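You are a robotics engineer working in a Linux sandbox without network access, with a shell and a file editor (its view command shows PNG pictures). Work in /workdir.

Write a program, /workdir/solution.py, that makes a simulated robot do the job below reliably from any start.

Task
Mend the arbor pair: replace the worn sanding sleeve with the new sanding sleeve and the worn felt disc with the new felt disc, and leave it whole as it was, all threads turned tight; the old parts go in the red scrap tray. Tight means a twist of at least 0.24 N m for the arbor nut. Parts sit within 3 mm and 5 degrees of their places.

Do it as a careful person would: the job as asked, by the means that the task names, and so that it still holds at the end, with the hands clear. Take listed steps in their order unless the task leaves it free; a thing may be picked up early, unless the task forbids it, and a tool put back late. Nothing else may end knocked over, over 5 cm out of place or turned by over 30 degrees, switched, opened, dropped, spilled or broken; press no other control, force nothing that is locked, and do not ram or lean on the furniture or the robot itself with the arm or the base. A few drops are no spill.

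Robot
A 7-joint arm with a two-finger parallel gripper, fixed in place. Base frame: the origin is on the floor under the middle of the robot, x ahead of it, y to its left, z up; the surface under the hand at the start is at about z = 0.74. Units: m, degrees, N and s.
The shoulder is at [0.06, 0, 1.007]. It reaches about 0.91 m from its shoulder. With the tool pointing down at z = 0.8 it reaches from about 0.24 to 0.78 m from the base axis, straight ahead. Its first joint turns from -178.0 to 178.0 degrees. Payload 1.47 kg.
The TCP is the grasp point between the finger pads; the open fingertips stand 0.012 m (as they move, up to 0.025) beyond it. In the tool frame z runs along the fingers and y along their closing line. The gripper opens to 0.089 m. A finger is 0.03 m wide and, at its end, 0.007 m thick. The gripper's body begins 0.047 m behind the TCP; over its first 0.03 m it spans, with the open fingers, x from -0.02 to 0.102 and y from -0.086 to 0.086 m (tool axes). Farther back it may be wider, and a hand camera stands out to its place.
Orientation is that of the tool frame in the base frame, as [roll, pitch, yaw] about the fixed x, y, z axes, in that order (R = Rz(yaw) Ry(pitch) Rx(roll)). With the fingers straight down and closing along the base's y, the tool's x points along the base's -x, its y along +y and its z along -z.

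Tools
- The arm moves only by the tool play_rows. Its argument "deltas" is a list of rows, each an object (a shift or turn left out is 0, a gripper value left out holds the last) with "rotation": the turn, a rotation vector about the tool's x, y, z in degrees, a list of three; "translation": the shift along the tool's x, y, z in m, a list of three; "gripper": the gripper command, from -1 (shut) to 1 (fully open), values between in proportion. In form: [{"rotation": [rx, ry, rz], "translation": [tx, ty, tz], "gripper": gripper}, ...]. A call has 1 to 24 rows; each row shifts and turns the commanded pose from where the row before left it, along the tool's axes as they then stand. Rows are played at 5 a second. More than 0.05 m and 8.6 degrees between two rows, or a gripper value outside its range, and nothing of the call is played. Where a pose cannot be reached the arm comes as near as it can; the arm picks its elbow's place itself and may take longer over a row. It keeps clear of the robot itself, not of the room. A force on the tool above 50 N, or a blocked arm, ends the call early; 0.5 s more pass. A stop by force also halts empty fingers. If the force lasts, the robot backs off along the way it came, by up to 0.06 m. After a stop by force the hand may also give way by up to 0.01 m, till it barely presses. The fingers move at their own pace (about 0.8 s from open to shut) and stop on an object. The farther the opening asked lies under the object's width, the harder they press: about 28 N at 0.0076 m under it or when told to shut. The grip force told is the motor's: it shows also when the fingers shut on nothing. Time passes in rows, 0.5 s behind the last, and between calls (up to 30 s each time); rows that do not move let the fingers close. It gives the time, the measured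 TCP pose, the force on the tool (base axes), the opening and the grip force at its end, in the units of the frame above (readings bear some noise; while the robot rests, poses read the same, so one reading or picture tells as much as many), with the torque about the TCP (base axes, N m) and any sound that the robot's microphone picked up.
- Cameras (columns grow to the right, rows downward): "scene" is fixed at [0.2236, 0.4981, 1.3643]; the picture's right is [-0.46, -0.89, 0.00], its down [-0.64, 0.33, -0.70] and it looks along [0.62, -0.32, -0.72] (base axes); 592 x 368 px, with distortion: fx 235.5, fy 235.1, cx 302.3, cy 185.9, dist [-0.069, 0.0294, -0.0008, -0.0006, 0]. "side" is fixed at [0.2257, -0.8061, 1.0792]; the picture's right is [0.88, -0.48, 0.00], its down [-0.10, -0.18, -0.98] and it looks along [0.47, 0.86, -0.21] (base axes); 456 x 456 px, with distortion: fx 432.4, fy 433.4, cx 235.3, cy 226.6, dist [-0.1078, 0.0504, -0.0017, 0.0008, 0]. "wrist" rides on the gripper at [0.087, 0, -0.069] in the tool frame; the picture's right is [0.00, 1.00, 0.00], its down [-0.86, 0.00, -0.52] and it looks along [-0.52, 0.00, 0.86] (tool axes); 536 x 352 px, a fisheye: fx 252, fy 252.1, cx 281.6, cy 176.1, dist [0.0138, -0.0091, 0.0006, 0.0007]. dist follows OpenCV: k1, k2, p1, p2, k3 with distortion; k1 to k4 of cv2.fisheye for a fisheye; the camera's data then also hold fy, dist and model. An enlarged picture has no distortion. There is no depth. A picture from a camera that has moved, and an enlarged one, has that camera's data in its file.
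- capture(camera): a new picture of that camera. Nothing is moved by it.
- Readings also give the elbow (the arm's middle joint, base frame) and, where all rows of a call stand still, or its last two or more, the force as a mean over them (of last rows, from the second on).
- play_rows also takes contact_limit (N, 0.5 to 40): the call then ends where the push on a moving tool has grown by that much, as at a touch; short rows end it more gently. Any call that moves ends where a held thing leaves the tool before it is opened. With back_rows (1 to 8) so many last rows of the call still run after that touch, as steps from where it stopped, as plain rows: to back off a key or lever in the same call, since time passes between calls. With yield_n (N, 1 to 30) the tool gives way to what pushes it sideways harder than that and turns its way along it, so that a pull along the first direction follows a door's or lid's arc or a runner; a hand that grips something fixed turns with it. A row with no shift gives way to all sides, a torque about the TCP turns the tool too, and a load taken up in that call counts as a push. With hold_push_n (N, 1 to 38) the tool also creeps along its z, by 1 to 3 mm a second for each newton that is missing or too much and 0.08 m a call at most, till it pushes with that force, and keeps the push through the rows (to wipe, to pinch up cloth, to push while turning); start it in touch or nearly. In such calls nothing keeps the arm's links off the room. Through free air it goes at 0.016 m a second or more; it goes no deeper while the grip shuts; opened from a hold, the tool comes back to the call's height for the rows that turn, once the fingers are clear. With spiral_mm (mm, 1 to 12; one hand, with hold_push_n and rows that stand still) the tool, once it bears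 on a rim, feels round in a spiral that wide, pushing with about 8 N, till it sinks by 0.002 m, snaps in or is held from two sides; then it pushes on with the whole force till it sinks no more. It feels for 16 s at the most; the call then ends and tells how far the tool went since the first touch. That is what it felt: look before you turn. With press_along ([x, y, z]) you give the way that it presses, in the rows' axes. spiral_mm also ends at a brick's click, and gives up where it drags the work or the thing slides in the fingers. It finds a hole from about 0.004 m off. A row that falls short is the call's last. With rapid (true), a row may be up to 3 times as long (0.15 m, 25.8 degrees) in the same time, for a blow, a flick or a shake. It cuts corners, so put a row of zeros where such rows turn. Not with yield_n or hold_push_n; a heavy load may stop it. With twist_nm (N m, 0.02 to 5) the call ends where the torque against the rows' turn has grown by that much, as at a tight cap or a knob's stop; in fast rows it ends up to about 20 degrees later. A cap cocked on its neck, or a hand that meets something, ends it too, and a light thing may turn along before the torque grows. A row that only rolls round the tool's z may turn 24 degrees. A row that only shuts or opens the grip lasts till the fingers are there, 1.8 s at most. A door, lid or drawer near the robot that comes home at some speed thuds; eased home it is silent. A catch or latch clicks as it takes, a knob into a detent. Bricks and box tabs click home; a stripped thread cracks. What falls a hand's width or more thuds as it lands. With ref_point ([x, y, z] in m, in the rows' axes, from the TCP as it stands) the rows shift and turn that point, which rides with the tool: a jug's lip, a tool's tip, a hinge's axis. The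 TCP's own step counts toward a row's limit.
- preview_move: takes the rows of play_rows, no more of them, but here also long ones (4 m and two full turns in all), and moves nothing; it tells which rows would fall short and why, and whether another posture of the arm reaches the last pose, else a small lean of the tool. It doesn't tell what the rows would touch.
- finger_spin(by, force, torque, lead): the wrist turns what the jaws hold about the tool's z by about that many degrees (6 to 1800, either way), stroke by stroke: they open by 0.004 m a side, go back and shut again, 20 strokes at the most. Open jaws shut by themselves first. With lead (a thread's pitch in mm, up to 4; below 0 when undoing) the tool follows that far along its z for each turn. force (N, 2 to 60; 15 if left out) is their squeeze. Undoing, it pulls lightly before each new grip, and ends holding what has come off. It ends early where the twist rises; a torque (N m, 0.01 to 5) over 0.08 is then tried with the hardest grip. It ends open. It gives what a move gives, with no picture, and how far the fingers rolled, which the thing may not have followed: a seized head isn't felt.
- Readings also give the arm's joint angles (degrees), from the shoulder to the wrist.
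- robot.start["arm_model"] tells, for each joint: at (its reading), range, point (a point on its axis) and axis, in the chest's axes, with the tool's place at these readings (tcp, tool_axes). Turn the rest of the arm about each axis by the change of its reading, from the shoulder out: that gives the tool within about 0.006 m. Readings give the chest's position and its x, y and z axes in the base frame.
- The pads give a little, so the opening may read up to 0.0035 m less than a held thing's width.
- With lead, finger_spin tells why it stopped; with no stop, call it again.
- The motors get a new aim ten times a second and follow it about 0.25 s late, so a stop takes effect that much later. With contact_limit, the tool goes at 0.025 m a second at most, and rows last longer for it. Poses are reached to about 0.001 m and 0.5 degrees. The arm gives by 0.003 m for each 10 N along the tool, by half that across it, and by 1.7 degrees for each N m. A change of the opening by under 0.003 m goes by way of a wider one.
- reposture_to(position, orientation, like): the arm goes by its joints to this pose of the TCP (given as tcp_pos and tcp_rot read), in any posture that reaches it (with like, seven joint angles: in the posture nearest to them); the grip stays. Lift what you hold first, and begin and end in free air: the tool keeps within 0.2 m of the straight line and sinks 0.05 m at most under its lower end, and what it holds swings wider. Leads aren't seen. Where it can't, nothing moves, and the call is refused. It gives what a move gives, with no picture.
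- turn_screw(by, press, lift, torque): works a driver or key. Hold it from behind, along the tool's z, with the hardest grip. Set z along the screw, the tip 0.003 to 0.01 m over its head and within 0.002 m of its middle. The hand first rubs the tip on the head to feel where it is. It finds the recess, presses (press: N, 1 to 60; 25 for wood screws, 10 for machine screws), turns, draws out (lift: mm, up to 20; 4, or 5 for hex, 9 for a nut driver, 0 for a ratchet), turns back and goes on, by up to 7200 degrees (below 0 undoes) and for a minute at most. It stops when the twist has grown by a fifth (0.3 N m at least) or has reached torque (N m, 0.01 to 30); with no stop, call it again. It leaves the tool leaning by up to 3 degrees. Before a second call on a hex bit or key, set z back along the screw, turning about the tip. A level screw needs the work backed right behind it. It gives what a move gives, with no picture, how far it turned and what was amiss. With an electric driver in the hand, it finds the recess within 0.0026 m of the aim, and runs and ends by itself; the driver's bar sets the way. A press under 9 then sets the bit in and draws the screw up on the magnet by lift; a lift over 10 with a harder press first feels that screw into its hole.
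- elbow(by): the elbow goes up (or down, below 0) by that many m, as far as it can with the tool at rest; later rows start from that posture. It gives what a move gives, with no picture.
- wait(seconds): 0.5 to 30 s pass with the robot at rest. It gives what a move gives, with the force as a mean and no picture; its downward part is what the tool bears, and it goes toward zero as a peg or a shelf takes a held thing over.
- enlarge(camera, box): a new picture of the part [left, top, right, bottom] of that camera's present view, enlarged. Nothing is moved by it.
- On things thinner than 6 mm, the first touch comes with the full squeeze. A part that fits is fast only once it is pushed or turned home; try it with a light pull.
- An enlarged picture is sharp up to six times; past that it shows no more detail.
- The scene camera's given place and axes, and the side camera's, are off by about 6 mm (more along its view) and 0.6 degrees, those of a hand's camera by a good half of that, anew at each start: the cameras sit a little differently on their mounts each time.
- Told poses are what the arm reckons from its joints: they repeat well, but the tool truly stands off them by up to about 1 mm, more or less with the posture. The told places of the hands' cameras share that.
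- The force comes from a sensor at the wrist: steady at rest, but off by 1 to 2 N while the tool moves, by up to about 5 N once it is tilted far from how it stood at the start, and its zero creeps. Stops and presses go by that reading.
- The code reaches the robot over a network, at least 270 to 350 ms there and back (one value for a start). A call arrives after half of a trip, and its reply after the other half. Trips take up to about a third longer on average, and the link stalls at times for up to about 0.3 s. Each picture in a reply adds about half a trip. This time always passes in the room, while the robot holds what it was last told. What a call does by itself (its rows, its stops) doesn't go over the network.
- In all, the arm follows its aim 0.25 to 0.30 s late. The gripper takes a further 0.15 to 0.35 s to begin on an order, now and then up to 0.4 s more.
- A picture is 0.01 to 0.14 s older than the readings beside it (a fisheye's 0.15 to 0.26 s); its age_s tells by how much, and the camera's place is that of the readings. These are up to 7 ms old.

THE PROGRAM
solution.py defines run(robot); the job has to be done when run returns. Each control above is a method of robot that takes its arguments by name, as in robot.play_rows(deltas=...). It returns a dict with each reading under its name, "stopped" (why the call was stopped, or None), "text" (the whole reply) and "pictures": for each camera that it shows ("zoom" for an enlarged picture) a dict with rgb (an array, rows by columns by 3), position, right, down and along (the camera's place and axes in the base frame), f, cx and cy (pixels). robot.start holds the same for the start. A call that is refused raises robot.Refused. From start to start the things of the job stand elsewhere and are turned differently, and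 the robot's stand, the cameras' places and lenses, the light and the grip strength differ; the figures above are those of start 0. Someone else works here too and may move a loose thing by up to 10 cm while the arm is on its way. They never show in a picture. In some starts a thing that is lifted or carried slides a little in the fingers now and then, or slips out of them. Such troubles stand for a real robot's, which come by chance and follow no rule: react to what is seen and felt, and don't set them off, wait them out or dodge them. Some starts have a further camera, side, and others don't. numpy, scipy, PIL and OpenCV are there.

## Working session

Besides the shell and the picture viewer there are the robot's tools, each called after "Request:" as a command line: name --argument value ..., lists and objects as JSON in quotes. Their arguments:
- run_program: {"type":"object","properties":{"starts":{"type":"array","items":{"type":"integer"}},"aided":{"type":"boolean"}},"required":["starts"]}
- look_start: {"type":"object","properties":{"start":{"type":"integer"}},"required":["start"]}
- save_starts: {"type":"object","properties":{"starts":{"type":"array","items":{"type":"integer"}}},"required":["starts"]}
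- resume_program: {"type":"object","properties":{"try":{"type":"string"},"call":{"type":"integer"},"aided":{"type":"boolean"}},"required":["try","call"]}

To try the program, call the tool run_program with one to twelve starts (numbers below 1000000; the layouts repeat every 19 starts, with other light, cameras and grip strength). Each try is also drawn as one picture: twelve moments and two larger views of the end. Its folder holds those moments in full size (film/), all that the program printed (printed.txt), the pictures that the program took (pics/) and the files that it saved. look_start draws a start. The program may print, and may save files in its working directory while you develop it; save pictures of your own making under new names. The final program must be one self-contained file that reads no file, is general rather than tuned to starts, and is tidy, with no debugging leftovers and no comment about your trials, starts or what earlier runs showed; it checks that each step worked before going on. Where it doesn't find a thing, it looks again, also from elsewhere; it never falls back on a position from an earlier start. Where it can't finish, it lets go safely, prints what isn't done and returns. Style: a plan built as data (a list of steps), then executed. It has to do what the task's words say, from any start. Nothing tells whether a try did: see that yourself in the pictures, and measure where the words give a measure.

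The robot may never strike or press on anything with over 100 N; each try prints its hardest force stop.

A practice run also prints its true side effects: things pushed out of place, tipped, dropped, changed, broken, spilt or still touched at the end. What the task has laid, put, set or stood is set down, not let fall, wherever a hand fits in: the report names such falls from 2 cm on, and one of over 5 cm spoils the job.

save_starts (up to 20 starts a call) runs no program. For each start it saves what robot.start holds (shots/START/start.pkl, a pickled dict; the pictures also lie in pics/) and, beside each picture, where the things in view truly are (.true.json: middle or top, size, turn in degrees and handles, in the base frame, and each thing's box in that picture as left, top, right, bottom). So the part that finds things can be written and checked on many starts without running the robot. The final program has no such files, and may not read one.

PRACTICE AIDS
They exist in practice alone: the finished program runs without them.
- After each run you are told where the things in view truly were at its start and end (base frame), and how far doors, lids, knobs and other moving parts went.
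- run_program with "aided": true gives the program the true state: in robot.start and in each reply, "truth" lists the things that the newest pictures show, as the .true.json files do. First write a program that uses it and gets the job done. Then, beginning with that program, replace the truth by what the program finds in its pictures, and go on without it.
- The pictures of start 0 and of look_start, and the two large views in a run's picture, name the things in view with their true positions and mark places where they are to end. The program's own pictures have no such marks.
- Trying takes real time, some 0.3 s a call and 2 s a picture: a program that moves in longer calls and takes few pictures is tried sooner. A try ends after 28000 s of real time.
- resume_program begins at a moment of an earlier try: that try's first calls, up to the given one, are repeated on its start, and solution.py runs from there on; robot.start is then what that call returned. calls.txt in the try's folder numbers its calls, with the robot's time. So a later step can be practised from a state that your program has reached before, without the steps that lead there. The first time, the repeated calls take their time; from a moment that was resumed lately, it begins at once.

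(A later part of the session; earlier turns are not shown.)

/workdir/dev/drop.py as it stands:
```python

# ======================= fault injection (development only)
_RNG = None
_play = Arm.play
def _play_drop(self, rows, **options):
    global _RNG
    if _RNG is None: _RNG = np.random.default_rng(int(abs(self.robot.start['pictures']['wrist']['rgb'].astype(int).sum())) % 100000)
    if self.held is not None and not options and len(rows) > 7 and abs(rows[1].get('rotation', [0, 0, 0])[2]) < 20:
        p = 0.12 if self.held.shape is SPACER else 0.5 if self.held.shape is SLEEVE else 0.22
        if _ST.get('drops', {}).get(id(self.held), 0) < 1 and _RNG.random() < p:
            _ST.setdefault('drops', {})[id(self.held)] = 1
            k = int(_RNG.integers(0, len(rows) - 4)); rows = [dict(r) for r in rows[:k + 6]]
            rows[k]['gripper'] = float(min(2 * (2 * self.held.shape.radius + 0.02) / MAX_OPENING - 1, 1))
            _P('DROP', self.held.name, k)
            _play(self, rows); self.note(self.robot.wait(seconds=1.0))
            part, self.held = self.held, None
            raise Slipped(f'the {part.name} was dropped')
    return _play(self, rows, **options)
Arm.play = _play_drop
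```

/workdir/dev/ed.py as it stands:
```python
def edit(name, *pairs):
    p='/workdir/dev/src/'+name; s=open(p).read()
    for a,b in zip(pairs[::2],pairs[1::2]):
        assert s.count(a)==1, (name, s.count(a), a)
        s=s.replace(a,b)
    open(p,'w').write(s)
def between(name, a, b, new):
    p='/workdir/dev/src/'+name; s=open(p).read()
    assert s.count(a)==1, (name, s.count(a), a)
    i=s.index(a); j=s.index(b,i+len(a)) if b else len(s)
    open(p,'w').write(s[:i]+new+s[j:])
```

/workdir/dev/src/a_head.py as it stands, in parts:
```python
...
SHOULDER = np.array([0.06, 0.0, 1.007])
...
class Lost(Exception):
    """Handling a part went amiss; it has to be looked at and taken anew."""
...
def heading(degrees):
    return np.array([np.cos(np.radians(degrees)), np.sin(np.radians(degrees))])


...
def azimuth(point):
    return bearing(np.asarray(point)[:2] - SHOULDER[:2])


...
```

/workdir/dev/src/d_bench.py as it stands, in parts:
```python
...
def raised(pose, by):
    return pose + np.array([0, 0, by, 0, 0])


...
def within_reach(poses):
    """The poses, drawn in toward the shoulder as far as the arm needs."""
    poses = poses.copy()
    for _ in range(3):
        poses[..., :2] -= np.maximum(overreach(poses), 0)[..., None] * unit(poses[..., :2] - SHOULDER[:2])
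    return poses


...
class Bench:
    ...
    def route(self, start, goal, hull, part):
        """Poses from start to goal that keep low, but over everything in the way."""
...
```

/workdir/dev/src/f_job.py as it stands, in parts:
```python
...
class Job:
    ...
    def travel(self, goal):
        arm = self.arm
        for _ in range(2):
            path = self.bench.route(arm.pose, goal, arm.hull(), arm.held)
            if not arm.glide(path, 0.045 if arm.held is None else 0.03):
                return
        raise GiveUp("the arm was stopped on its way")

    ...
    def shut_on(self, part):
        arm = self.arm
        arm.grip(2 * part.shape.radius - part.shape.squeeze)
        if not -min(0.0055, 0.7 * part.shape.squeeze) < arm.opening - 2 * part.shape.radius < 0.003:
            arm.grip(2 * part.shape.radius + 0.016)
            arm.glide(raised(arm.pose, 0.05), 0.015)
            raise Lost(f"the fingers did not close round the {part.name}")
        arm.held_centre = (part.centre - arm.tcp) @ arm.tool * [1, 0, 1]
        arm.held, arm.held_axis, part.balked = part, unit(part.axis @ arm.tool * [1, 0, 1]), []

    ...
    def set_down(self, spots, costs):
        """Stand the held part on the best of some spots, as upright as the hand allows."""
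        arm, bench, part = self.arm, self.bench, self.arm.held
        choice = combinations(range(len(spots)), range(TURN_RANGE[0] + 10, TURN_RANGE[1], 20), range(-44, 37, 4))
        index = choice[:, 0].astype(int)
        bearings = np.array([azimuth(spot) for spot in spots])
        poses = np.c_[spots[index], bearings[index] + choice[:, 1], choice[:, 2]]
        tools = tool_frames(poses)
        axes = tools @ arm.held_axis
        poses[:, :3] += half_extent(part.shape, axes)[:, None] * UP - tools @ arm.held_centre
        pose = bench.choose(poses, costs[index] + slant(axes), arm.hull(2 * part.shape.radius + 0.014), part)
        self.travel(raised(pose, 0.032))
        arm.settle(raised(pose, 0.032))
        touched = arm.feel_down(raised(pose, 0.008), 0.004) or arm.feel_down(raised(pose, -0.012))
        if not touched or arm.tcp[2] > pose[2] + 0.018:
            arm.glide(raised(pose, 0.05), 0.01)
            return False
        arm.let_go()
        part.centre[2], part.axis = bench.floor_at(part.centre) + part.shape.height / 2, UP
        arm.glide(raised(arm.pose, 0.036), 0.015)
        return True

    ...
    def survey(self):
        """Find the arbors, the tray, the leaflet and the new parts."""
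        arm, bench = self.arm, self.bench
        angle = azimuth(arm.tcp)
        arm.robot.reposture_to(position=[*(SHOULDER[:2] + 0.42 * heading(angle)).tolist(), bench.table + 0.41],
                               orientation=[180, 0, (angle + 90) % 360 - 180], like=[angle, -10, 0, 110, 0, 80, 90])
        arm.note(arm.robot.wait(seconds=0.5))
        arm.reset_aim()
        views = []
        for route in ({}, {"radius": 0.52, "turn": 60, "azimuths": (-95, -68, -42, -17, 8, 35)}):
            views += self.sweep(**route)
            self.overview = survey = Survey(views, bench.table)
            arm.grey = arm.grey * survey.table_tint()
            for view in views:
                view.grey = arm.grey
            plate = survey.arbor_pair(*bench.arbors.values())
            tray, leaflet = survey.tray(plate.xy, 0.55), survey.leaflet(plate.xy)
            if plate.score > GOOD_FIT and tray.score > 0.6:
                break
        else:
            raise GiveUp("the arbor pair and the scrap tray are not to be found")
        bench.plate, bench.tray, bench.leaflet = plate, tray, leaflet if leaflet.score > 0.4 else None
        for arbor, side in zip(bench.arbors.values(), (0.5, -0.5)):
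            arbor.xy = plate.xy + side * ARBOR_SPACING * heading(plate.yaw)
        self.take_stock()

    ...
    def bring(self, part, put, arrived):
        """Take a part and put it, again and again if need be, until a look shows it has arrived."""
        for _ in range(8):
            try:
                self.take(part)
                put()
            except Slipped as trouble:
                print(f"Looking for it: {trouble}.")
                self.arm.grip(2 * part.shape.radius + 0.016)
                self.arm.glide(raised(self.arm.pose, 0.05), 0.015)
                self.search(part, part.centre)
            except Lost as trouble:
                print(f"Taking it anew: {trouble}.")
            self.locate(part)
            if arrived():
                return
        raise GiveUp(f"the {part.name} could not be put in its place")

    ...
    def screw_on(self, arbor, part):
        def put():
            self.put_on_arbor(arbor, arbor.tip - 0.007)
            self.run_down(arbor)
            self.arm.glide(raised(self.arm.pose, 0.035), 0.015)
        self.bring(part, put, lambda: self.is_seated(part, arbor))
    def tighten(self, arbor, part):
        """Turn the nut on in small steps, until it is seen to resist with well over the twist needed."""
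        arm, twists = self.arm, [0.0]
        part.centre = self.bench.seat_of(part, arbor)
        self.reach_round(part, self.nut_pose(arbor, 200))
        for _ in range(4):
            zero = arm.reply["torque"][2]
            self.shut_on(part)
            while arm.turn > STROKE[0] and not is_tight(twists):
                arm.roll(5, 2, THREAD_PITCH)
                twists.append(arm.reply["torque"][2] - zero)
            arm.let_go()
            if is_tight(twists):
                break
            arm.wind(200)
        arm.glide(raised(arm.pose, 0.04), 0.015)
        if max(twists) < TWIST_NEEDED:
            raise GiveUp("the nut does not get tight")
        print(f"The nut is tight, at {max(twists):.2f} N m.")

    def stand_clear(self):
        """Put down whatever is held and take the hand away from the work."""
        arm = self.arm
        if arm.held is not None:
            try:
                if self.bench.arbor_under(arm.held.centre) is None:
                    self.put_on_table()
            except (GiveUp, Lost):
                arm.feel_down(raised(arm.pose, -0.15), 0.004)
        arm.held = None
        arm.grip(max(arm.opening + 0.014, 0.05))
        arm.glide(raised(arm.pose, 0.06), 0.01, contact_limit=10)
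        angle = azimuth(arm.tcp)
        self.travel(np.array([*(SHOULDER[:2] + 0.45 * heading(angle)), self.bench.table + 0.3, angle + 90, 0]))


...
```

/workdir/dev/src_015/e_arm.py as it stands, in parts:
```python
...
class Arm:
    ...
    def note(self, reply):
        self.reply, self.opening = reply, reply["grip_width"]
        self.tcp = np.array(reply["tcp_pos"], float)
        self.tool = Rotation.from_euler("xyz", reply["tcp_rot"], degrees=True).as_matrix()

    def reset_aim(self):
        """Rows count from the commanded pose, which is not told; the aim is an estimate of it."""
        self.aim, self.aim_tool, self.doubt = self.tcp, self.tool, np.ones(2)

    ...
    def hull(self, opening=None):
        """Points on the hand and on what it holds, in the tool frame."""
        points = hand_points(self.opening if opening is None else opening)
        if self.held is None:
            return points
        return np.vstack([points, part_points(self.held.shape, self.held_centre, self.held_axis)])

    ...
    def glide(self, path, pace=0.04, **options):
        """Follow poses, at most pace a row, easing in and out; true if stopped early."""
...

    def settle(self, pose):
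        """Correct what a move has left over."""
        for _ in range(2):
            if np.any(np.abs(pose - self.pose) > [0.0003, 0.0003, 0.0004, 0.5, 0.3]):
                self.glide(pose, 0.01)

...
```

```bash
cd /workdir; tail -n 42 runs/015_start30/ev.txt | cut -c1-170; tail -5 runs/015_start30/inn.txt
```

```text
 120  255.8  INSPECT flange True [0.8] [ 319.9 -254.   744.2] slant 0.0 err [-0.1  0.   0.2] tilt 0
 120  255.8 > scrap  worn sanding sleeve
 120  255.8  > take worn sanding sleeve
 121  259.0   . play 9   [ 487.9 -374.5  877.9] [179.9, 0.1, -134.8] F [0.0, 0.0, 0.5] Tz 0.0 w 0.0641 0.0 q7 90.0  
 121  259.0   > inspect worn sanding sleeve
 122  259.0    . enlarge {'box': [198, 85, 356, 243]}
 122  259.0   INSPECT worn sanding sleeve True [0.7] [ 487.6 -374.   787. ] slant 0.0 err [ 0.6  1.  -0. ] tilt 0
 122  259.0   > reach_round worn sanding sleeve 
 123  261.1    . play 4   [ 487.7 -374.2  839.9] [179.9, 0.1, -134.8] F [-0.2, 0.1, 0.2] Tz -0.01 w 0.0641 0.1 q7 89.4  
 124  264.2    . play 11 {'contact_limit': 6}  [ 487.1 -373.8  811.2] [179.9, 0.1, -135.3] F [-0.2, 0.0, 0.2] Tz 0.0 w 0.0641 0.1 q7 89.3  
 125  266.2   . play 1  g0.06 [ 487.5 -374.3  811.4] [180.0, 0.1, -135.3] F [-0.3, 0.3, 2.4] Tz 0.0 w 0.0496 8.2 q7 89.2  
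 125  266.2   > lift
 126  271.4    . play 22 {'contact_limit': 10}  [ 487.7 -374.1  902.2] [180.0, 0.1, -135.3] F [0.1, 0.2, -0.1] Tz -0.01 w 0.0496 7.4 q7 90.5  
 126  271.4  > locate_tray
 127  275.3   . play 15   [ 281.5 -649.   900.7] [-179.9, 0.1, -163.7] F [-0.2, 0.2, 0.0] Tz 0.0 w 0.0496 7.6 q7 86.3  
 128  275.3   . capture {}
 128  275.3  TRAY [ 253.9 -661.3] 47.4 0.58 [0.251, -0.66, 0.744] -132.0
 128  275.3  > look_in_hand
 129  275.3   . enlarge {'box': [179, 132, 373, 326]}
 129  275.3  INHAND worn sanding sleeve True [0.71, 0.71] was [-0.2  0.  24.4] fits [ 0.1  0.3 24.5] [-1.1  0.2 26.6] tilts [-0.6, 0.4] true [ 0.5  0.2 24.7] 0
 129  275.3  > set_down  
 129  275.3   CHOOSE [ 285.1 -627.4  787.9] turn 110 pitch 0.0 room 11.0
 129  275.3   DROP worn sanding sleeve 1
 130  279.2   . play 7  g0.58 [ 285.2 -627.3  826.6] [-180.0, 0.1, -140.2] F [-0.2, 0.1, 0.7] Tz -0.01 w 0.0699 0.1 q7 63.3  
 131  281.0   . wait 0   [ 284.8 -627.2  826.6] [-180.0, 0.1, -140.2] F [-0.2, 0.3, 0.2] Tz 0.0 w 0.0699 0.0 q7 63.3  
 131  281.0   EXC set_down Slipped('the worn sanding sleeve was dropped')
 132  282.6  . play 1  g0.49 [ 284.8 -627.2  826.6] [-180.0, 0.1, -140.2] F [-0.2, 0.3, 0.3] Tz 0.0 w 0.0661 0.0 q7 63.3  
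 132  282.6  > search worn sanding sleeve 
 133  284.0   . play 1  g1.00 [ 284.8 -627.2  826.6] [-180.0, 0.1, -140.2] F [-0.2, 0.3, 0.3] Tz 0.0 w 0.0887 0.0 q7 63.3  
 134  286.6   . play 9   [ 252.9 -626.5 1000.3] [-179.7, 0.0, -160.5] F [0.0, 0.0, 0.4] Tz -0.01 w 0.0887 0.1 q7 81.7  
 135  286.6   . capture {}
 135  286.6   EXC search GiveUp('the place for the worn sanding sleeve is out of reach')
 135  286.6  EXC scrap GiveUp('the place for the worn sanding sleeve is out of reach')
 135  286.6 > stand_clear
 136  289.7  . play 1  g1.00 [ 253.1 -626.5 1000.2] [-179.7, 0.0, -160.5] F [0.1, 0.2, 0.4] Tz -0.01 w 0.0887 0.0 q7 81.7  
 137  293.8  . play 10 {'contact_limit': 10}  [ 253.2 -624.3 1059.2] [-179.7, 0.0, -160.3] F [-0.1, 0.1, 0.3] Tz -0.01 w 0.0887 0.0 q7 85.7  
 138  295.0  . play 8   [ 247.6 -605.6 1053.1] [179.5, 0.0, -160.4] F [0.2, 0.8, 0.5] Tz -0.01 w 0.0887 0.1 q7 87.4  
 138  295.0  SHORT
 139  296.2  . play 8   [ 246.8 -605.4 1052. ] [179.3, 0.0, -160.4] F [0.0, -0.1, 0.1] Tz 0.0 w 0.0887 0.1 q7 87.4  
 139  296.2  SHORT
 139  296.2  EXC stand_clear GiveUp('the arm was stopped on its way')
 139  296.2 END cpu 10
0.344 -0.26 0.32 0.5 -0.07 -0.12 0.03 0.32 0.18
0.177 -0.81 0.51 0.1 -0.28 -0.1 -0.25 0.65 0.18
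0.06 -0.09 2.44 -1.05 -0.28 -0.1 -0.0 0.52 0.18
0.204 54.56 -175.71 12.9 0.47 0.16 2.4 1.0 1.0
0.184 53.76 -175.51 11.8 0.66 0.22 2.4 1.0 1.0
```

```bash
cd /workdir; python3 - <<'E'
exec(open('/workdir/dev/ed.py').read())
edit('e_arm.py','''    def settle(self, pose):''','''    def rise(self, by, pace=0.015, **options):
        """Go straight up, or inward too where the arm's reach ends."""
        self.glide(within_reach(raised(self.pose, by)), pace, **options)

    def reposture(self, z):
        """Go by the joints to a height, in the posture that leaves the most play: elbow up."""
        angle = azimuth(self.tcp)
        self.robot.reposture_to(position=[*(SHOULDER[:2] + 0.42 * heading(angle)).tolist(), z],
                                orientation=[180, 0, (angle + 90) % 360 - 180], like=[angle, -10, 0, 110, 0, 80, 90])
        self.note(self.robot.wait(seconds=0.5))
        self.reset_aim()

    def settle(self, pose):''')
edit('f_job.py','''        angle = azimuth(arm.tcp)
        arm.robot.reposture_to(position=[*(SHOULDER[:2] + 0.42 * heading(angle)).tolist(), bench.table + 0.41],
                               orientation=[180, 0, (angle + 90) % 360 - 180], like=[angle, -10, 0, 110, 0, 80, 90])
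        arm.note(arm.robot.wait(seconds=0.5))
        arm.reset_aim()
''','''        arm.reposture(bench.table + 0.41)
''','''        for _ in range(2):
            path = self.bench.route(arm.pose, goal, arm.hull(), arm.held)
''','''        for attempt in range(3):
            if attempt == 2 and arm.tcp[2] > self.bench.table + 0.2:
                arm.reposture(self.bench.table + 0.41)
            path = self.bench.route(arm.pose, goal, arm.hull(), arm.held)
''','''                self.arm.glide(raised(self.arm.pose, 0.05), 0.015)
                self.search''','''                self.arm.rise(0.05)
                self.search''','''        arm.glide(raised(arm.pose, 0.06), 0.01, contact_limit=10)''','''        arm.rise(0.06, 0.01, contact_limit=10)''',
'''            arm.glide(raised(arm.pose, 0.05), 0.015)
            raise Lost(f"the fingers''','''            arm.rise(0.05)
            raise Lost(f"the fingers''','''        arm.glide(raised(arm.pose, 0.036), 0.015)''','''        arm.rise(0.036)''',
'''            self.arm.glide(raised(self.arm.pose, 0.035), 0.015)''','''            self.arm.rise(0.035)''','''        arm.glide(raised(arm.pose, 0.04), 0.015)''','''        arm.rise(0.04)''')
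E
dev/build.sh hook dev/drop.py
```

```text
1585 solution.py
```

Request:
run_program --starts '[21,23,25,27,30,35,37,1]' --aided true

```text
start 21: the program ran to its end; ended at 1285 s after 599 calls; force stops 0; side effects: arbor worn sleeve was dropped, not set down; picture: runs/017_start21/film.png
truly, at the start (base frame, m): new sanding sleeve middle [0.759, 0.349, 0.759], turned 169.0 degrees; new felt disc middle [0.519, 0.036, 0.748], turned -5.0 degrees; waxed felt disc middle [0.71, -0.11, 0.804], turned -90.0 degrees; flange middle [0.71, 0.03, 0.81], turned -90.0 degrees; brass spacer middle [0.71, 0.03, 0.82], turned -90.0 degrees; flange middle [0.71, -0.11, 0.816], turned -90.0 degrees; arbor nut middle [0.71, 0.03, 0.833], turned -90.0 degrees; arbor nut middle [0.71, -0.11, 0.827], turned -90.0 degrees; worn sanding sleeve middle [0.71, 0.03, 0.787], turned -90.0 degrees; worn felt disc middle [0.71, -0.11, 0.776], turned -90.0 degrees; arbor scrap top [0.638, -0.267, 0.744], turned -115.0 degrees; red scrap tray middle [0.638, -0.267, 0.76], turned -115.0 degrees
truly, at the end (base frame, m): new sanding sleeve middle [0.71, 0.031, 0.787], turned 61.0 degrees; new felt disc middle [0.711, -0.109, 0.776], turned -10.0 degrees; waxed felt disc middle [0.71, -0.109, 0.804], turned -90.0 degrees; flange middle [0.71, 0.031, 0.81], turned -91.0 degrees; brass spacer middle [0.71, 0.031, 0.82], turned -91.0 degrees; flange middle [0.711, -0.11, 0.816], turned -90.0 degrees; arbor nut middle [0.71, 0.03, 0.833], turned -105.0 degrees; arbor nut middle [0.71, -0.11, 0.827], turned -22.0 degrees; worn sanding sleeve middle [0.644, -0.248, 0.763], turned -116.0 degrees; worn felt disc middle [0.626, -0.299, 0.752], turned -122.0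 degrees; arbor scrap top [0.638, -0.266, 0.744], turned -115.0 degrees; red scrap tray middle [0.638, -0.266, 0.76], turned -115.0 degrees
Looking for it: the worn sanding sleeve was dropped.
Taking it anew: the new sanding sleeve does not sit straight in the fingers.
Looking for it: the new sanding sleeve was dropped.
The nut is tight, at 0.44 N m.
Looking for it: the arbor nut was dropped.
The nut is tight, at 0.49 N m.
Both arbors are mended and tight, and the old parts are in the scrap tray.

start 23: the program ran to its end; ended at 1310 s after 617 calls; force stops 0; side effects: none; picture: runs/017_start23/film.png
truly, at the start (base frame, m): new sanding sleeve middle [0.686, -0.426, 0.759], turned 177.0 degrees; new felt disc middle [0.587, -0.475, 0.748], turned 9.0 degrees; waxed felt disc middle [0.389, -0.545, 0.804], turned -135.0 degrees; flange middle [0.488, -0.446, 0.81], turned -135.0 degrees; brass spacer middle [0.488, -0.446, 0.82], turned -135.0 degrees; flange middle [0.389, -0.545, 0.816], turned -135.0 degrees; arbor nut middle [0.488, -0.446, 0.833], turned -135.0 degrees; arbor nut middle [0.389, -0.545, 0.827], turned -135.0 degrees; worn sanding sleeve middle [0.488, -0.446, 0.787], turned -135.0 degrees; worn felt disc middle [0.389, -0.545, 0.776], turned -135.0 degrees; arbor scrap top [0.275, -0.669, 0.744], turned -119.0 degrees
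truly, at the end (base frame, m): new sanding sleeve middle [0.488, -0.445, 0.787], turned 159.0 degrees; new felt disc middle [0.389, -0.545, 0.776], turned -75.0 degrees; waxed felt disc middle [0.389, -0.545, 0.804], turned -168.0 degrees; flange middle [0.487, -0.446, 0.81], turned -137.0 degrees; brass spacer middle [0.488, -0.446, 0.82], turned -136.0 degrees; flange middle [0.389, -0.545, 0.816], turned -135.0 degrees; arbor nut middle [0.488, -0.446, 0.833], turned 96.0 degrees; arbor nut middle [0.389, -0.545, 0.827], turned -99.0 degrees; worn sanding sleeve middle [0.297, -0.629, 0.763], turned 169.0 degrees; worn felt disc middle [0.267, -0.682, 0.752], turned -123.0 degrees; arbor scrap top [0.275, -0.67, 0.744], turned -119.0 degrees; red scrap tray middle [0.275, -0.67, 0.76], turned -119.0 degrees
Looking for it: the arbor nut was dropped.
Looking for it: the worn sanding sleeve was dropped.
Taking it anew: the new sanding sleeve does not sit straight in the fingers.
Looking for it: the new sanding sleeve was dropped.
The nut is tight, at 0.45 N m.
Looking for it: the waxed felt disc was dropped.
The nut is tight, at 0.38 N m.
Both arbors are mended and tight, and the old parts are in the scrap tray.

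start 25: the program ran to its end; ended at 1312 s after 629 calls; force stops 0; side effects: none; picture: runs/017_start25/film.png
truly, at the start (base frame, m): new sanding sleeve middle [0.602, 0.21, 0.759], turned 13.0 degrees; new felt disc middle [0.743, 0.37, 0.748], turned -65.0 degrees; waxed felt disc middle [0.56, -0.06, 0.804], turned -90.0 degrees; flange middle [0.56, 0.08, 0.81], turned -90.0 degrees; brass spacer middle [0.56, 0.08, 0.82], turned -90.0 degrees; flange middle [0.56, -0.06, 0.816], turned -90.0 degrees; arbor nut middle [0.56, 0.08, 0.833], turned -90.0 degrees; arbor nut middle [0.56, -0.06, 0.827], turned -90.0 degrees; worn sanding sleeve middle [0.56, 0.08, 0.787], turned -90.0 degrees; worn felt disc middle [0.56, -0.06, 0.776], turned -90.0 degrees; arbor scrap top [0.516, -0.251, 0.744], turned -89.0 degrees
truly, at the end (base frame, m): new sanding sleeve middle [0.56, 0.081, 0.787], turned 10.0 degrees; new felt disc middle [0.561, -0.06, 0.776], turned -24.0 degrees; waxed felt disc middle [0.561, -0.06, 0.804], turned -90.0 degrees; flange middle [0.56, 0.08, 0.81], turned -35.0 degrees; brass spacer middle [0.56, 0.08, 0.82], turned -93.0 degrees; flange middle [0.561, -0.06, 0.816], turned -28.0 degrees; arbor nut middle [0.56, 0.08, 0.833], turned -40.0 degrees; arbor nut middle [0.56, -0.06, 0.827], turned 143.0 degrees; worn sanding sleeve middle [0.517, -0.304, 0.763], turned -19.0 degrees; worn felt disc middle [0.513, -0.236, 0.752], turned -118.0 degrees; arbor scrap top [0.516, -0.251, 0.744], turned -89.0 degrees; leaflet middle [0.761, -0.043, 0.873], turned -94.0 degrees; red scrap tray middle [0.516, -0.251, 0.76], turned -89.0 degrees
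Looking for it: the arbor nut was dropped.
Looking for it: the worn sanding sleeve was dropped.
Looking for it: the flange was dropped.
The nut is tight, at 0.43 N m.
Looking for it: the arbor nut was dropped.
Taking it anew: the new felt disc does not sit straight in the fingers.
Looking for it: the flange was dropped.
The nut is tight, at 0.41 N m.
Both arbors are mended and tight, and the old parts are in the scrap tray.

start 27: the program ran to its end; ended at 1391 s after 666 calls; force stops 0; side effects: none; picture: runs/017_start27/film.png
truly, at the start (base frame, m): new sanding sleeve middle [0.587, 0.33, 0.759], turned -112.0 degrees; new felt disc middle [0.607, 0.2, 0.748], turned 24.0 degrees; waxed felt disc middle [0.56, -0.06, 0.804], turned -90.0 degrees; flange middle [0.56, 0.08, 0.81], turned -90.0 degrees; brass spacer middle [0.56, 0.08, 0.82], turned -90.0 degrees; flange middle [0.56, -0.06, 0.816], turned -90.0 degrees; brass spacer middle [0.56, -0.06, 0.79], turned -90.0 degrees; arbor nut middle [0.56, 0.08, 0.833], turned -90.0 degrees; arbor nut middle [0.56, -0.06, 0.827], turned -90.0 degrees; worn sanding sleeve middle [0.56, 0.08, 0.787], turned -90.0 degrees; worn felt disc middle [0.56, -0.06, 0.776], turned -90.0 degrees; arbor scrap top [0.623, -0.21, 0.744], turned -120.0 degrees; red scrap tray middle [0.623, -0.21, 0.76], turned -120.0 degrees
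truly, at the end (base frame, m): new sanding sleeve middle [0.56, 0.08, 0.787], turned -144.0 degrees; new felt disc middle [0.56, -0.059, 0.776], turned 1.0 degrees; waxed felt disc middle [0.56, -0.059, 0.804], turned -100.0 degrees; flange middle [0.56, 0.081, 0.81], turned 76.0 degrees; brass spacer middle [0.561, 0.08, 0.82], turned -92.0 degrees; flange middle [0.561, -0.06, 0.816], turned -90.0 degrees; brass spacer middle [0.56, -0.059, 0.79], turned -85.0 degrees; arbor nut middle [0.56, 0.08, 0.833], turned 132.0 degrees; arbor nut middle [0.56, -0.06, 0.827], turned -60.0 degrees; worn sanding sleeve middle [0.6, -0.249, 0.763], turned -171.0 degrees; worn felt disc middle [0.646, -0.175, 0.752], turned -107.0 degrees; arbor scrap top [0.623, -0.21, 0.744], turned -120.0 degrees; red scrap tray middle [0.623, -0.21, 0.76], turned -120.0 degrees; leaflet middle [0.857, 0.013, 0.873], turned -90.0 degrees
Looking for it: the worn sanding sleeve was dropped.
Looking for it: the flange was dropped.
The nut is tight, at 0.36 N m.
Looking for it: the brass spacer slipped out of the fingers.
Looking for it: the brass spacer slipped out of the fingers.
Looking for it: the new felt disc was dropped.
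Taking it anew: the new felt disc does not sit straight in the fingers.
Looking for it: the waxed felt disc was dropped.
The nut is tight, at 0.49 N m.
Both arbors are mended and tight, and the old parts are in the scrap tray.

start 30: the program ran to its end; ended at 676 s after 337 calls; force stops 0; side effects: arbor worn sleeve was dropped, not set down; picture: runs/017_start30/film.png
truly, at the start (base frame, m): new sanding sleeve middle [0.338, -0.357, 0.759], turned 50.0 degrees; new felt disc middle [0.586, -0.294, 0.748], turned 25.0 degrees; waxed felt disc middle [0.389, -0.474, 0.804], turned -135.0 degrees; flange middle [0.488, -0.375, 0.81], turned -135.0 degrees; brass spacer middle [0.488, -0.375, 0.82], turned -135.0 degrees; flange middle [0.389, -0.474, 0.816], turned -135.0 degrees; brass spacer middle [0.389, -0.474, 0.79], turned -135.0 degrees; arbor nut middle [0.488, -0.375, 0.833], turned -135.0 degrees; arbor nut middle [0.389, -0.474, 0.827], turned -135.0 degrees; worn sanding sleeve middle [0.488, -0.375, 0.787], turned -135.0 degrees; worn felt disc middle [0.389, -0.474, 0.776], turned -135.0 degrees; arbor scrap top [0.251, -0.66, 0.744], turned -132.0 degrees
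truly, at the end (base frame, m): new sanding sleeve middle [0.488, -0.375, 0.787], turned 117.0 degrees; new felt disc middle [0.586, -0.294, 0.748], turned 25.0 degrees; waxed felt disc middle [0.389, -0.474, 0.804], turned -135.0 degrees; flange middle [0.488, -0.375, 0.81], turned -135.0 degrees; brass spacer middle [0.488, -0.375, 0.82], turned -135.0 degrees; flange middle [0.389, -0.474, 0.816], turned -135.0 degrees; brass spacer middle [0.389, -0.474, 0.79], turned -135.0 degrees; arbor nut middle [0.488, -0.375, 0.833], turned 153.0 degrees; arbor nut middle [0.389, -0.474, 0.827], turned -135.0 degrees; worn sanding sleeve middle [0.287, -0.649, 0.763], turned -157.0 degrees; worn felt disc middle [0.389, -0.474, 0.776], turned -135.0 degrees; arbor scrap top [0.251, -0.66, 0.744], turned -132.0 degrees; leaflet middle [0.604, -0.642, 0.873], turned -137.0 degrees; red scrap tray middle [0.251, -0.66, 0.76], turned -132.0 degrees
Looking for it: the worn sanding sleeve was dropped.
Looking for it: the new sanding sleeve was dropped.
Looking for it: the arbor nut was dropped.
Taking it anew: the arbor nut does not sit straight in the fingers.
Stopping: the arm was stopped on its way. Not done: screw on the arbor nut (sand arbor); tighten the arbor nut (sand arbor); lay aside the arbor nut (buff arbor); lay aside the flange (buff arbor); lay aside the waxed felt disc (buff arbor); lay aside the brass spacer (buff arbor); scrap the worn felt disc (buff arbor); fit the new felt disc (buff arbor); fit the brass spacer (buff arbor); fit the waxed felt disc (buff arbor); fit the flange (buff arbor); screw on the arbor nut (buff arbor); tighten the arbor nut (buff arbor).
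The hand is not clear of the work: the arm was stopped on its way.

start 35: the program ran to its end; ended at 769 s after 423 calls; force stops 0; side effects: none; picture: runs/017_start35/film.png
truly, at the start (base frame, m): new sanding sleeve middle [0.602, 0.246, 0.759], turned 17.0 degrees; new felt disc middle [0.522, 0.344, 0.748], turned 94.0 degrees; waxed felt disc middle [0.56, -0.06, 0.804], turned -90.0 degrees; flange middle [0.56, 0.08, 0.81], turned -90.0 degrees; brass spacer middle [0.56, 0.08, 0.82], turned -90.0 degrees; flange middle [0.56, -0.06, 0.816], turned -90.0 degrees; arbor nut middle [0.56, 0.08, 0.833], turned -90.0 degrees; arbor nut middle [0.56, -0.06, 0.827], turned -90.0 degrees; worn sanding sleeve middle [0.56, 0.08, 0.787], turned -90.0 degrees; worn felt disc middle [0.56, -0.06, 0.776], turned -90.0 degrees; arbor scrap top [0.622, -0.266, 0.744], turned -102.0 degrees; red scrap tray middle [0.622, -0.266, 0.76], turned -102.0 degrees
truly, at the end (base frame, m): new sanding sleeve middle [0.56, 0.08, 0.787], turned -7.0 degrees; new felt disc middle [0.522, 0.344, 0.748], turned 94.0 degrees; waxed felt disc middle [0.56, -0.06, 0.804], turned -90.0 degrees; flange middle [0.561, 0.08, 0.81], turned -85.0 degrees; brass spacer middle [0.56, 0.08, 0.82], turned -94.0 degrees; flange middle [0.56, -0.06, 0.816], turned -90.0 degrees; arbor nut middle [0.56, 0.08, 0.833], turned 143.0 degrees; arbor nut middle [0.56, -0.06, 0.827], turned -90.0 degrees; worn sanding sleeve middle [0.633, -0.218, 0.763], turned -39.0 degrees; worn felt disc middle [0.56, -0.06, 0.776], turned -90.0 degrees; arbor scrap top [0.622, -0.266, 0.744], turned -102.0 degrees; leaflet middle [0.846, -0.077, 0.873], turned -92.0 degrees
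Looking for it: the arbor nut was dropped.
Looking for it: the arbor nut slipped out of the fingers.
Looking for it: the worn sanding sleeve was dropped.
Taking it anew: the fingers did not close round the arbor nut.
Stopping: the nut does not get tight. Not done: tighten the arbor nut (sand arbor); lay aside the arbor nut (buff arbor); lay aside the flange (buff arbor); lay aside the waxed felt disc (buff arbor); lay aside the brass spacer (buff arbor); scrap the worn felt disc (buff arbor); fit the new felt disc (buff arbor); fit the brass spacer (buff arbor); fit the waxed felt disc (buff arbor); fit the flange (buff arbor); screw on the arbor nut (buff arbor); tighten the arbor nut (buff arbor).

start 37: the program ran to its end; ended at 454 s after 221 calls; force stops 0; side effects: arbor worn sleeve was dropped, not set down; picture: runs/017_start37/film.png
truly, at the start (base frame, m): new sanding sleeve middle [0.324, -0.409, 0.759], turned -89.0 degrees; new felt disc middle [0.525, -0.535, 0.748], turned -63.0 degrees; waxed felt disc middle [0.424, -0.509, 0.804], turned -135.0 degrees; flange middle [0.523, -0.41, 0.81], turned -135.0 degrees; brass spacer middle [0.523, -0.41, 0.82], turned -135.0 degrees; flange middle [0.424, -0.509, 0.816], turned -135.0 degrees; brass spacer middle [0.424, -0.509, 0.79], turned -135.0 degrees; arbor nut middle [0.523, -0.41, 0.833], turned -135.0 degrees; arbor nut middle [0.424, -0.509, 0.827], turned -135.0 degrees; worn sanding sleeve middle [0.523, -0.41, 0.787], turned -135.0 degrees; worn felt disc middle [0.424, -0.509, 0.776], turned -135.0 degrees; arbor scrap top [0.312, -0.626, 0.744], turned -139.0 degrees
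truly, at the end (base frame, m): new sanding sleeve middle [0.324, -0.409, 0.759], turned -89.0 degrees; new felt disc middle [0.525, -0.535, 0.748], turned -63.0 degrees; waxed felt disc middle [0.424, -0.509, 0.804], turned -135.0 degrees; flange middle [0.511, -0.23, 0.744], turned -117.0 degrees; brass spacer middle [0.584, -0.282, 0.746], turned -118.0 degrees; flange middle [0.424, -0.509, 0.816], turned -135.0 degrees; brass spacer middle [0.424, -0.509, 0.79], turned -135.0 degrees; arbor nut middle [0.44, -0.314, 0.747], turned -87.0 degrees; arbor nut middle [0.424, -0.509, 0.827], turned -135.0 degrees; worn sanding sleeve middle [0.497, -0.655, 0.765], turned 135.0 degrees; worn felt disc middle [0.424, -0.509, 0.776], turned -135.0 degrees; arbor scrap top [0.312, -0.626, 0.744], turned -139.0 degrees
Looking for it: the worn sanding sleeve was dropped.
Stopping: the worn sanding sleeve is not to be found within reach. Not done: scrap the worn sanding sleeve (sand arbor); fit the new sanding sleeve (sand arbor); fit the flange (sand arbor); fit the brass spacer (sand arbor); screw on the arbor nut (sand arbor); tighten the arbor nut (sand arbor); lay aside the arbor nut (buff arbor); lay aside the flange (buff arbor); lay aside the waxed felt disc (buff arbor); lay aside the brass spacer (buff arbor); scrap the worn felt disc (buff arbor); fit the new felt disc (buff arbor); fit the brass spacer (buff arbor); fit the waxed felt disc (buff arbor); fit the flange (buff arbor); screw on the arbor nut (buff arbor); tighten the arbor nut (buff arbor).

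start 1: the program ran to its end; ended at 371 s after 199 calls; force stops 0; side effects: none; picture: runs/017_start1/film.png
truly, at the start (base frame, m): new sanding sleeve middle [0.408, 0.263, 0.759], turned -8.0 degrees; new felt disc middle [0.63, 0.085, 0.748], turned 84.0 degrees; waxed felt disc middle [0.56, -0.16, 0.804], turned -90.0 degrees; flange middle [0.56, -0.02, 0.81], turned -90.0 degrees; brass spacer middle [0.56, -0.02, 0.82], turned -90.0 degrees; flange middle [0.56, -0.16, 0.816], turned -90.0 degrees; brass spacer middle [0.56, -0.16, 0.79], turned -90.0 degrees; arbor nut middle [0.56, -0.02, 0.833], turned -90.0 degrees; arbor nut middle [0.56, -0.16, 0.827], turned -90.0 degrees; worn sanding sleeve middle [0.56, -0.02, 0.787], turned -90.0 degrees; worn felt disc middle [0.56, -0.16, 0.776], turned -90.0 degrees; arbor scrap top [0.468, -0.33, 0.744], turned -67.0 degrees
truly, at the end (base frame, m): new sanding sleeve middle [0.408, 0.263, 0.759], turned -8.0 degrees; new felt disc middle [0.63, 0.085, 0.748], turned 84.0 degrees; waxed felt disc middle [0.56, -0.16, 0.804], turned -90.0 degrees; flange middle [0.56, -0.02, 0.81], turned -90.0 degrees; brass spacer middle [0.204, -0.005, 0.755], turned 8.0 degrees; flange middle [0.56, -0.16, 0.816], turned -90.0 degrees; brass spacer middle [0.56, -0.16, 0.79], turned -90.0 degrees; arbor nut middle [0.47, -0.011, 0.747], turned 44.0 degrees; arbor nut middle [0.56, -0.16, 0.827], turned -90.0 degrees; worn sanding sleeve middle [0.56, -0.02, 0.787], turned -90.0 degrees; worn felt disc middle [0.56, -0.16, 0.776], turned -90.0 degrees; arbor scrap top [0.468, -0.33, 0.744], turned -67.0 degrees; red scrap tray middle [0.468, -0.33, 0.76], turned -67.0 degrees
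Looking for it: the arbor nut was dropped.
Looking for it: the brass spacer was dropped.
Stopping: the brass spacer does not lie still. Not done: lay aside the brass spacer (sand arbor); lay aside the flange (sand arbor); scrap the worn sanding sleeve (sand arbor); fit the new sanding sleeve (sand arbor); fit the flange (sand arbor); fit the brass spacer (sand arbor); screw on the arbor nut (sand arbor); tighten the arbor nut (sand arbor); lay aside the arbor nut (buff arbor); lay aside the flange (buff arbor); lay aside the waxed felt disc (buff arbor); lay aside the brass spacer (buff arbor); scrap the worn felt disc (buff arbor); fit the new felt disc (buff arbor); fit the brass spacer (buff arbor); fit the waxed felt disc (buff arbor); fit the flange (buff arbor); screw on the arbor nut (buff arbor); tighten the arbor nut (buff arbor).
```

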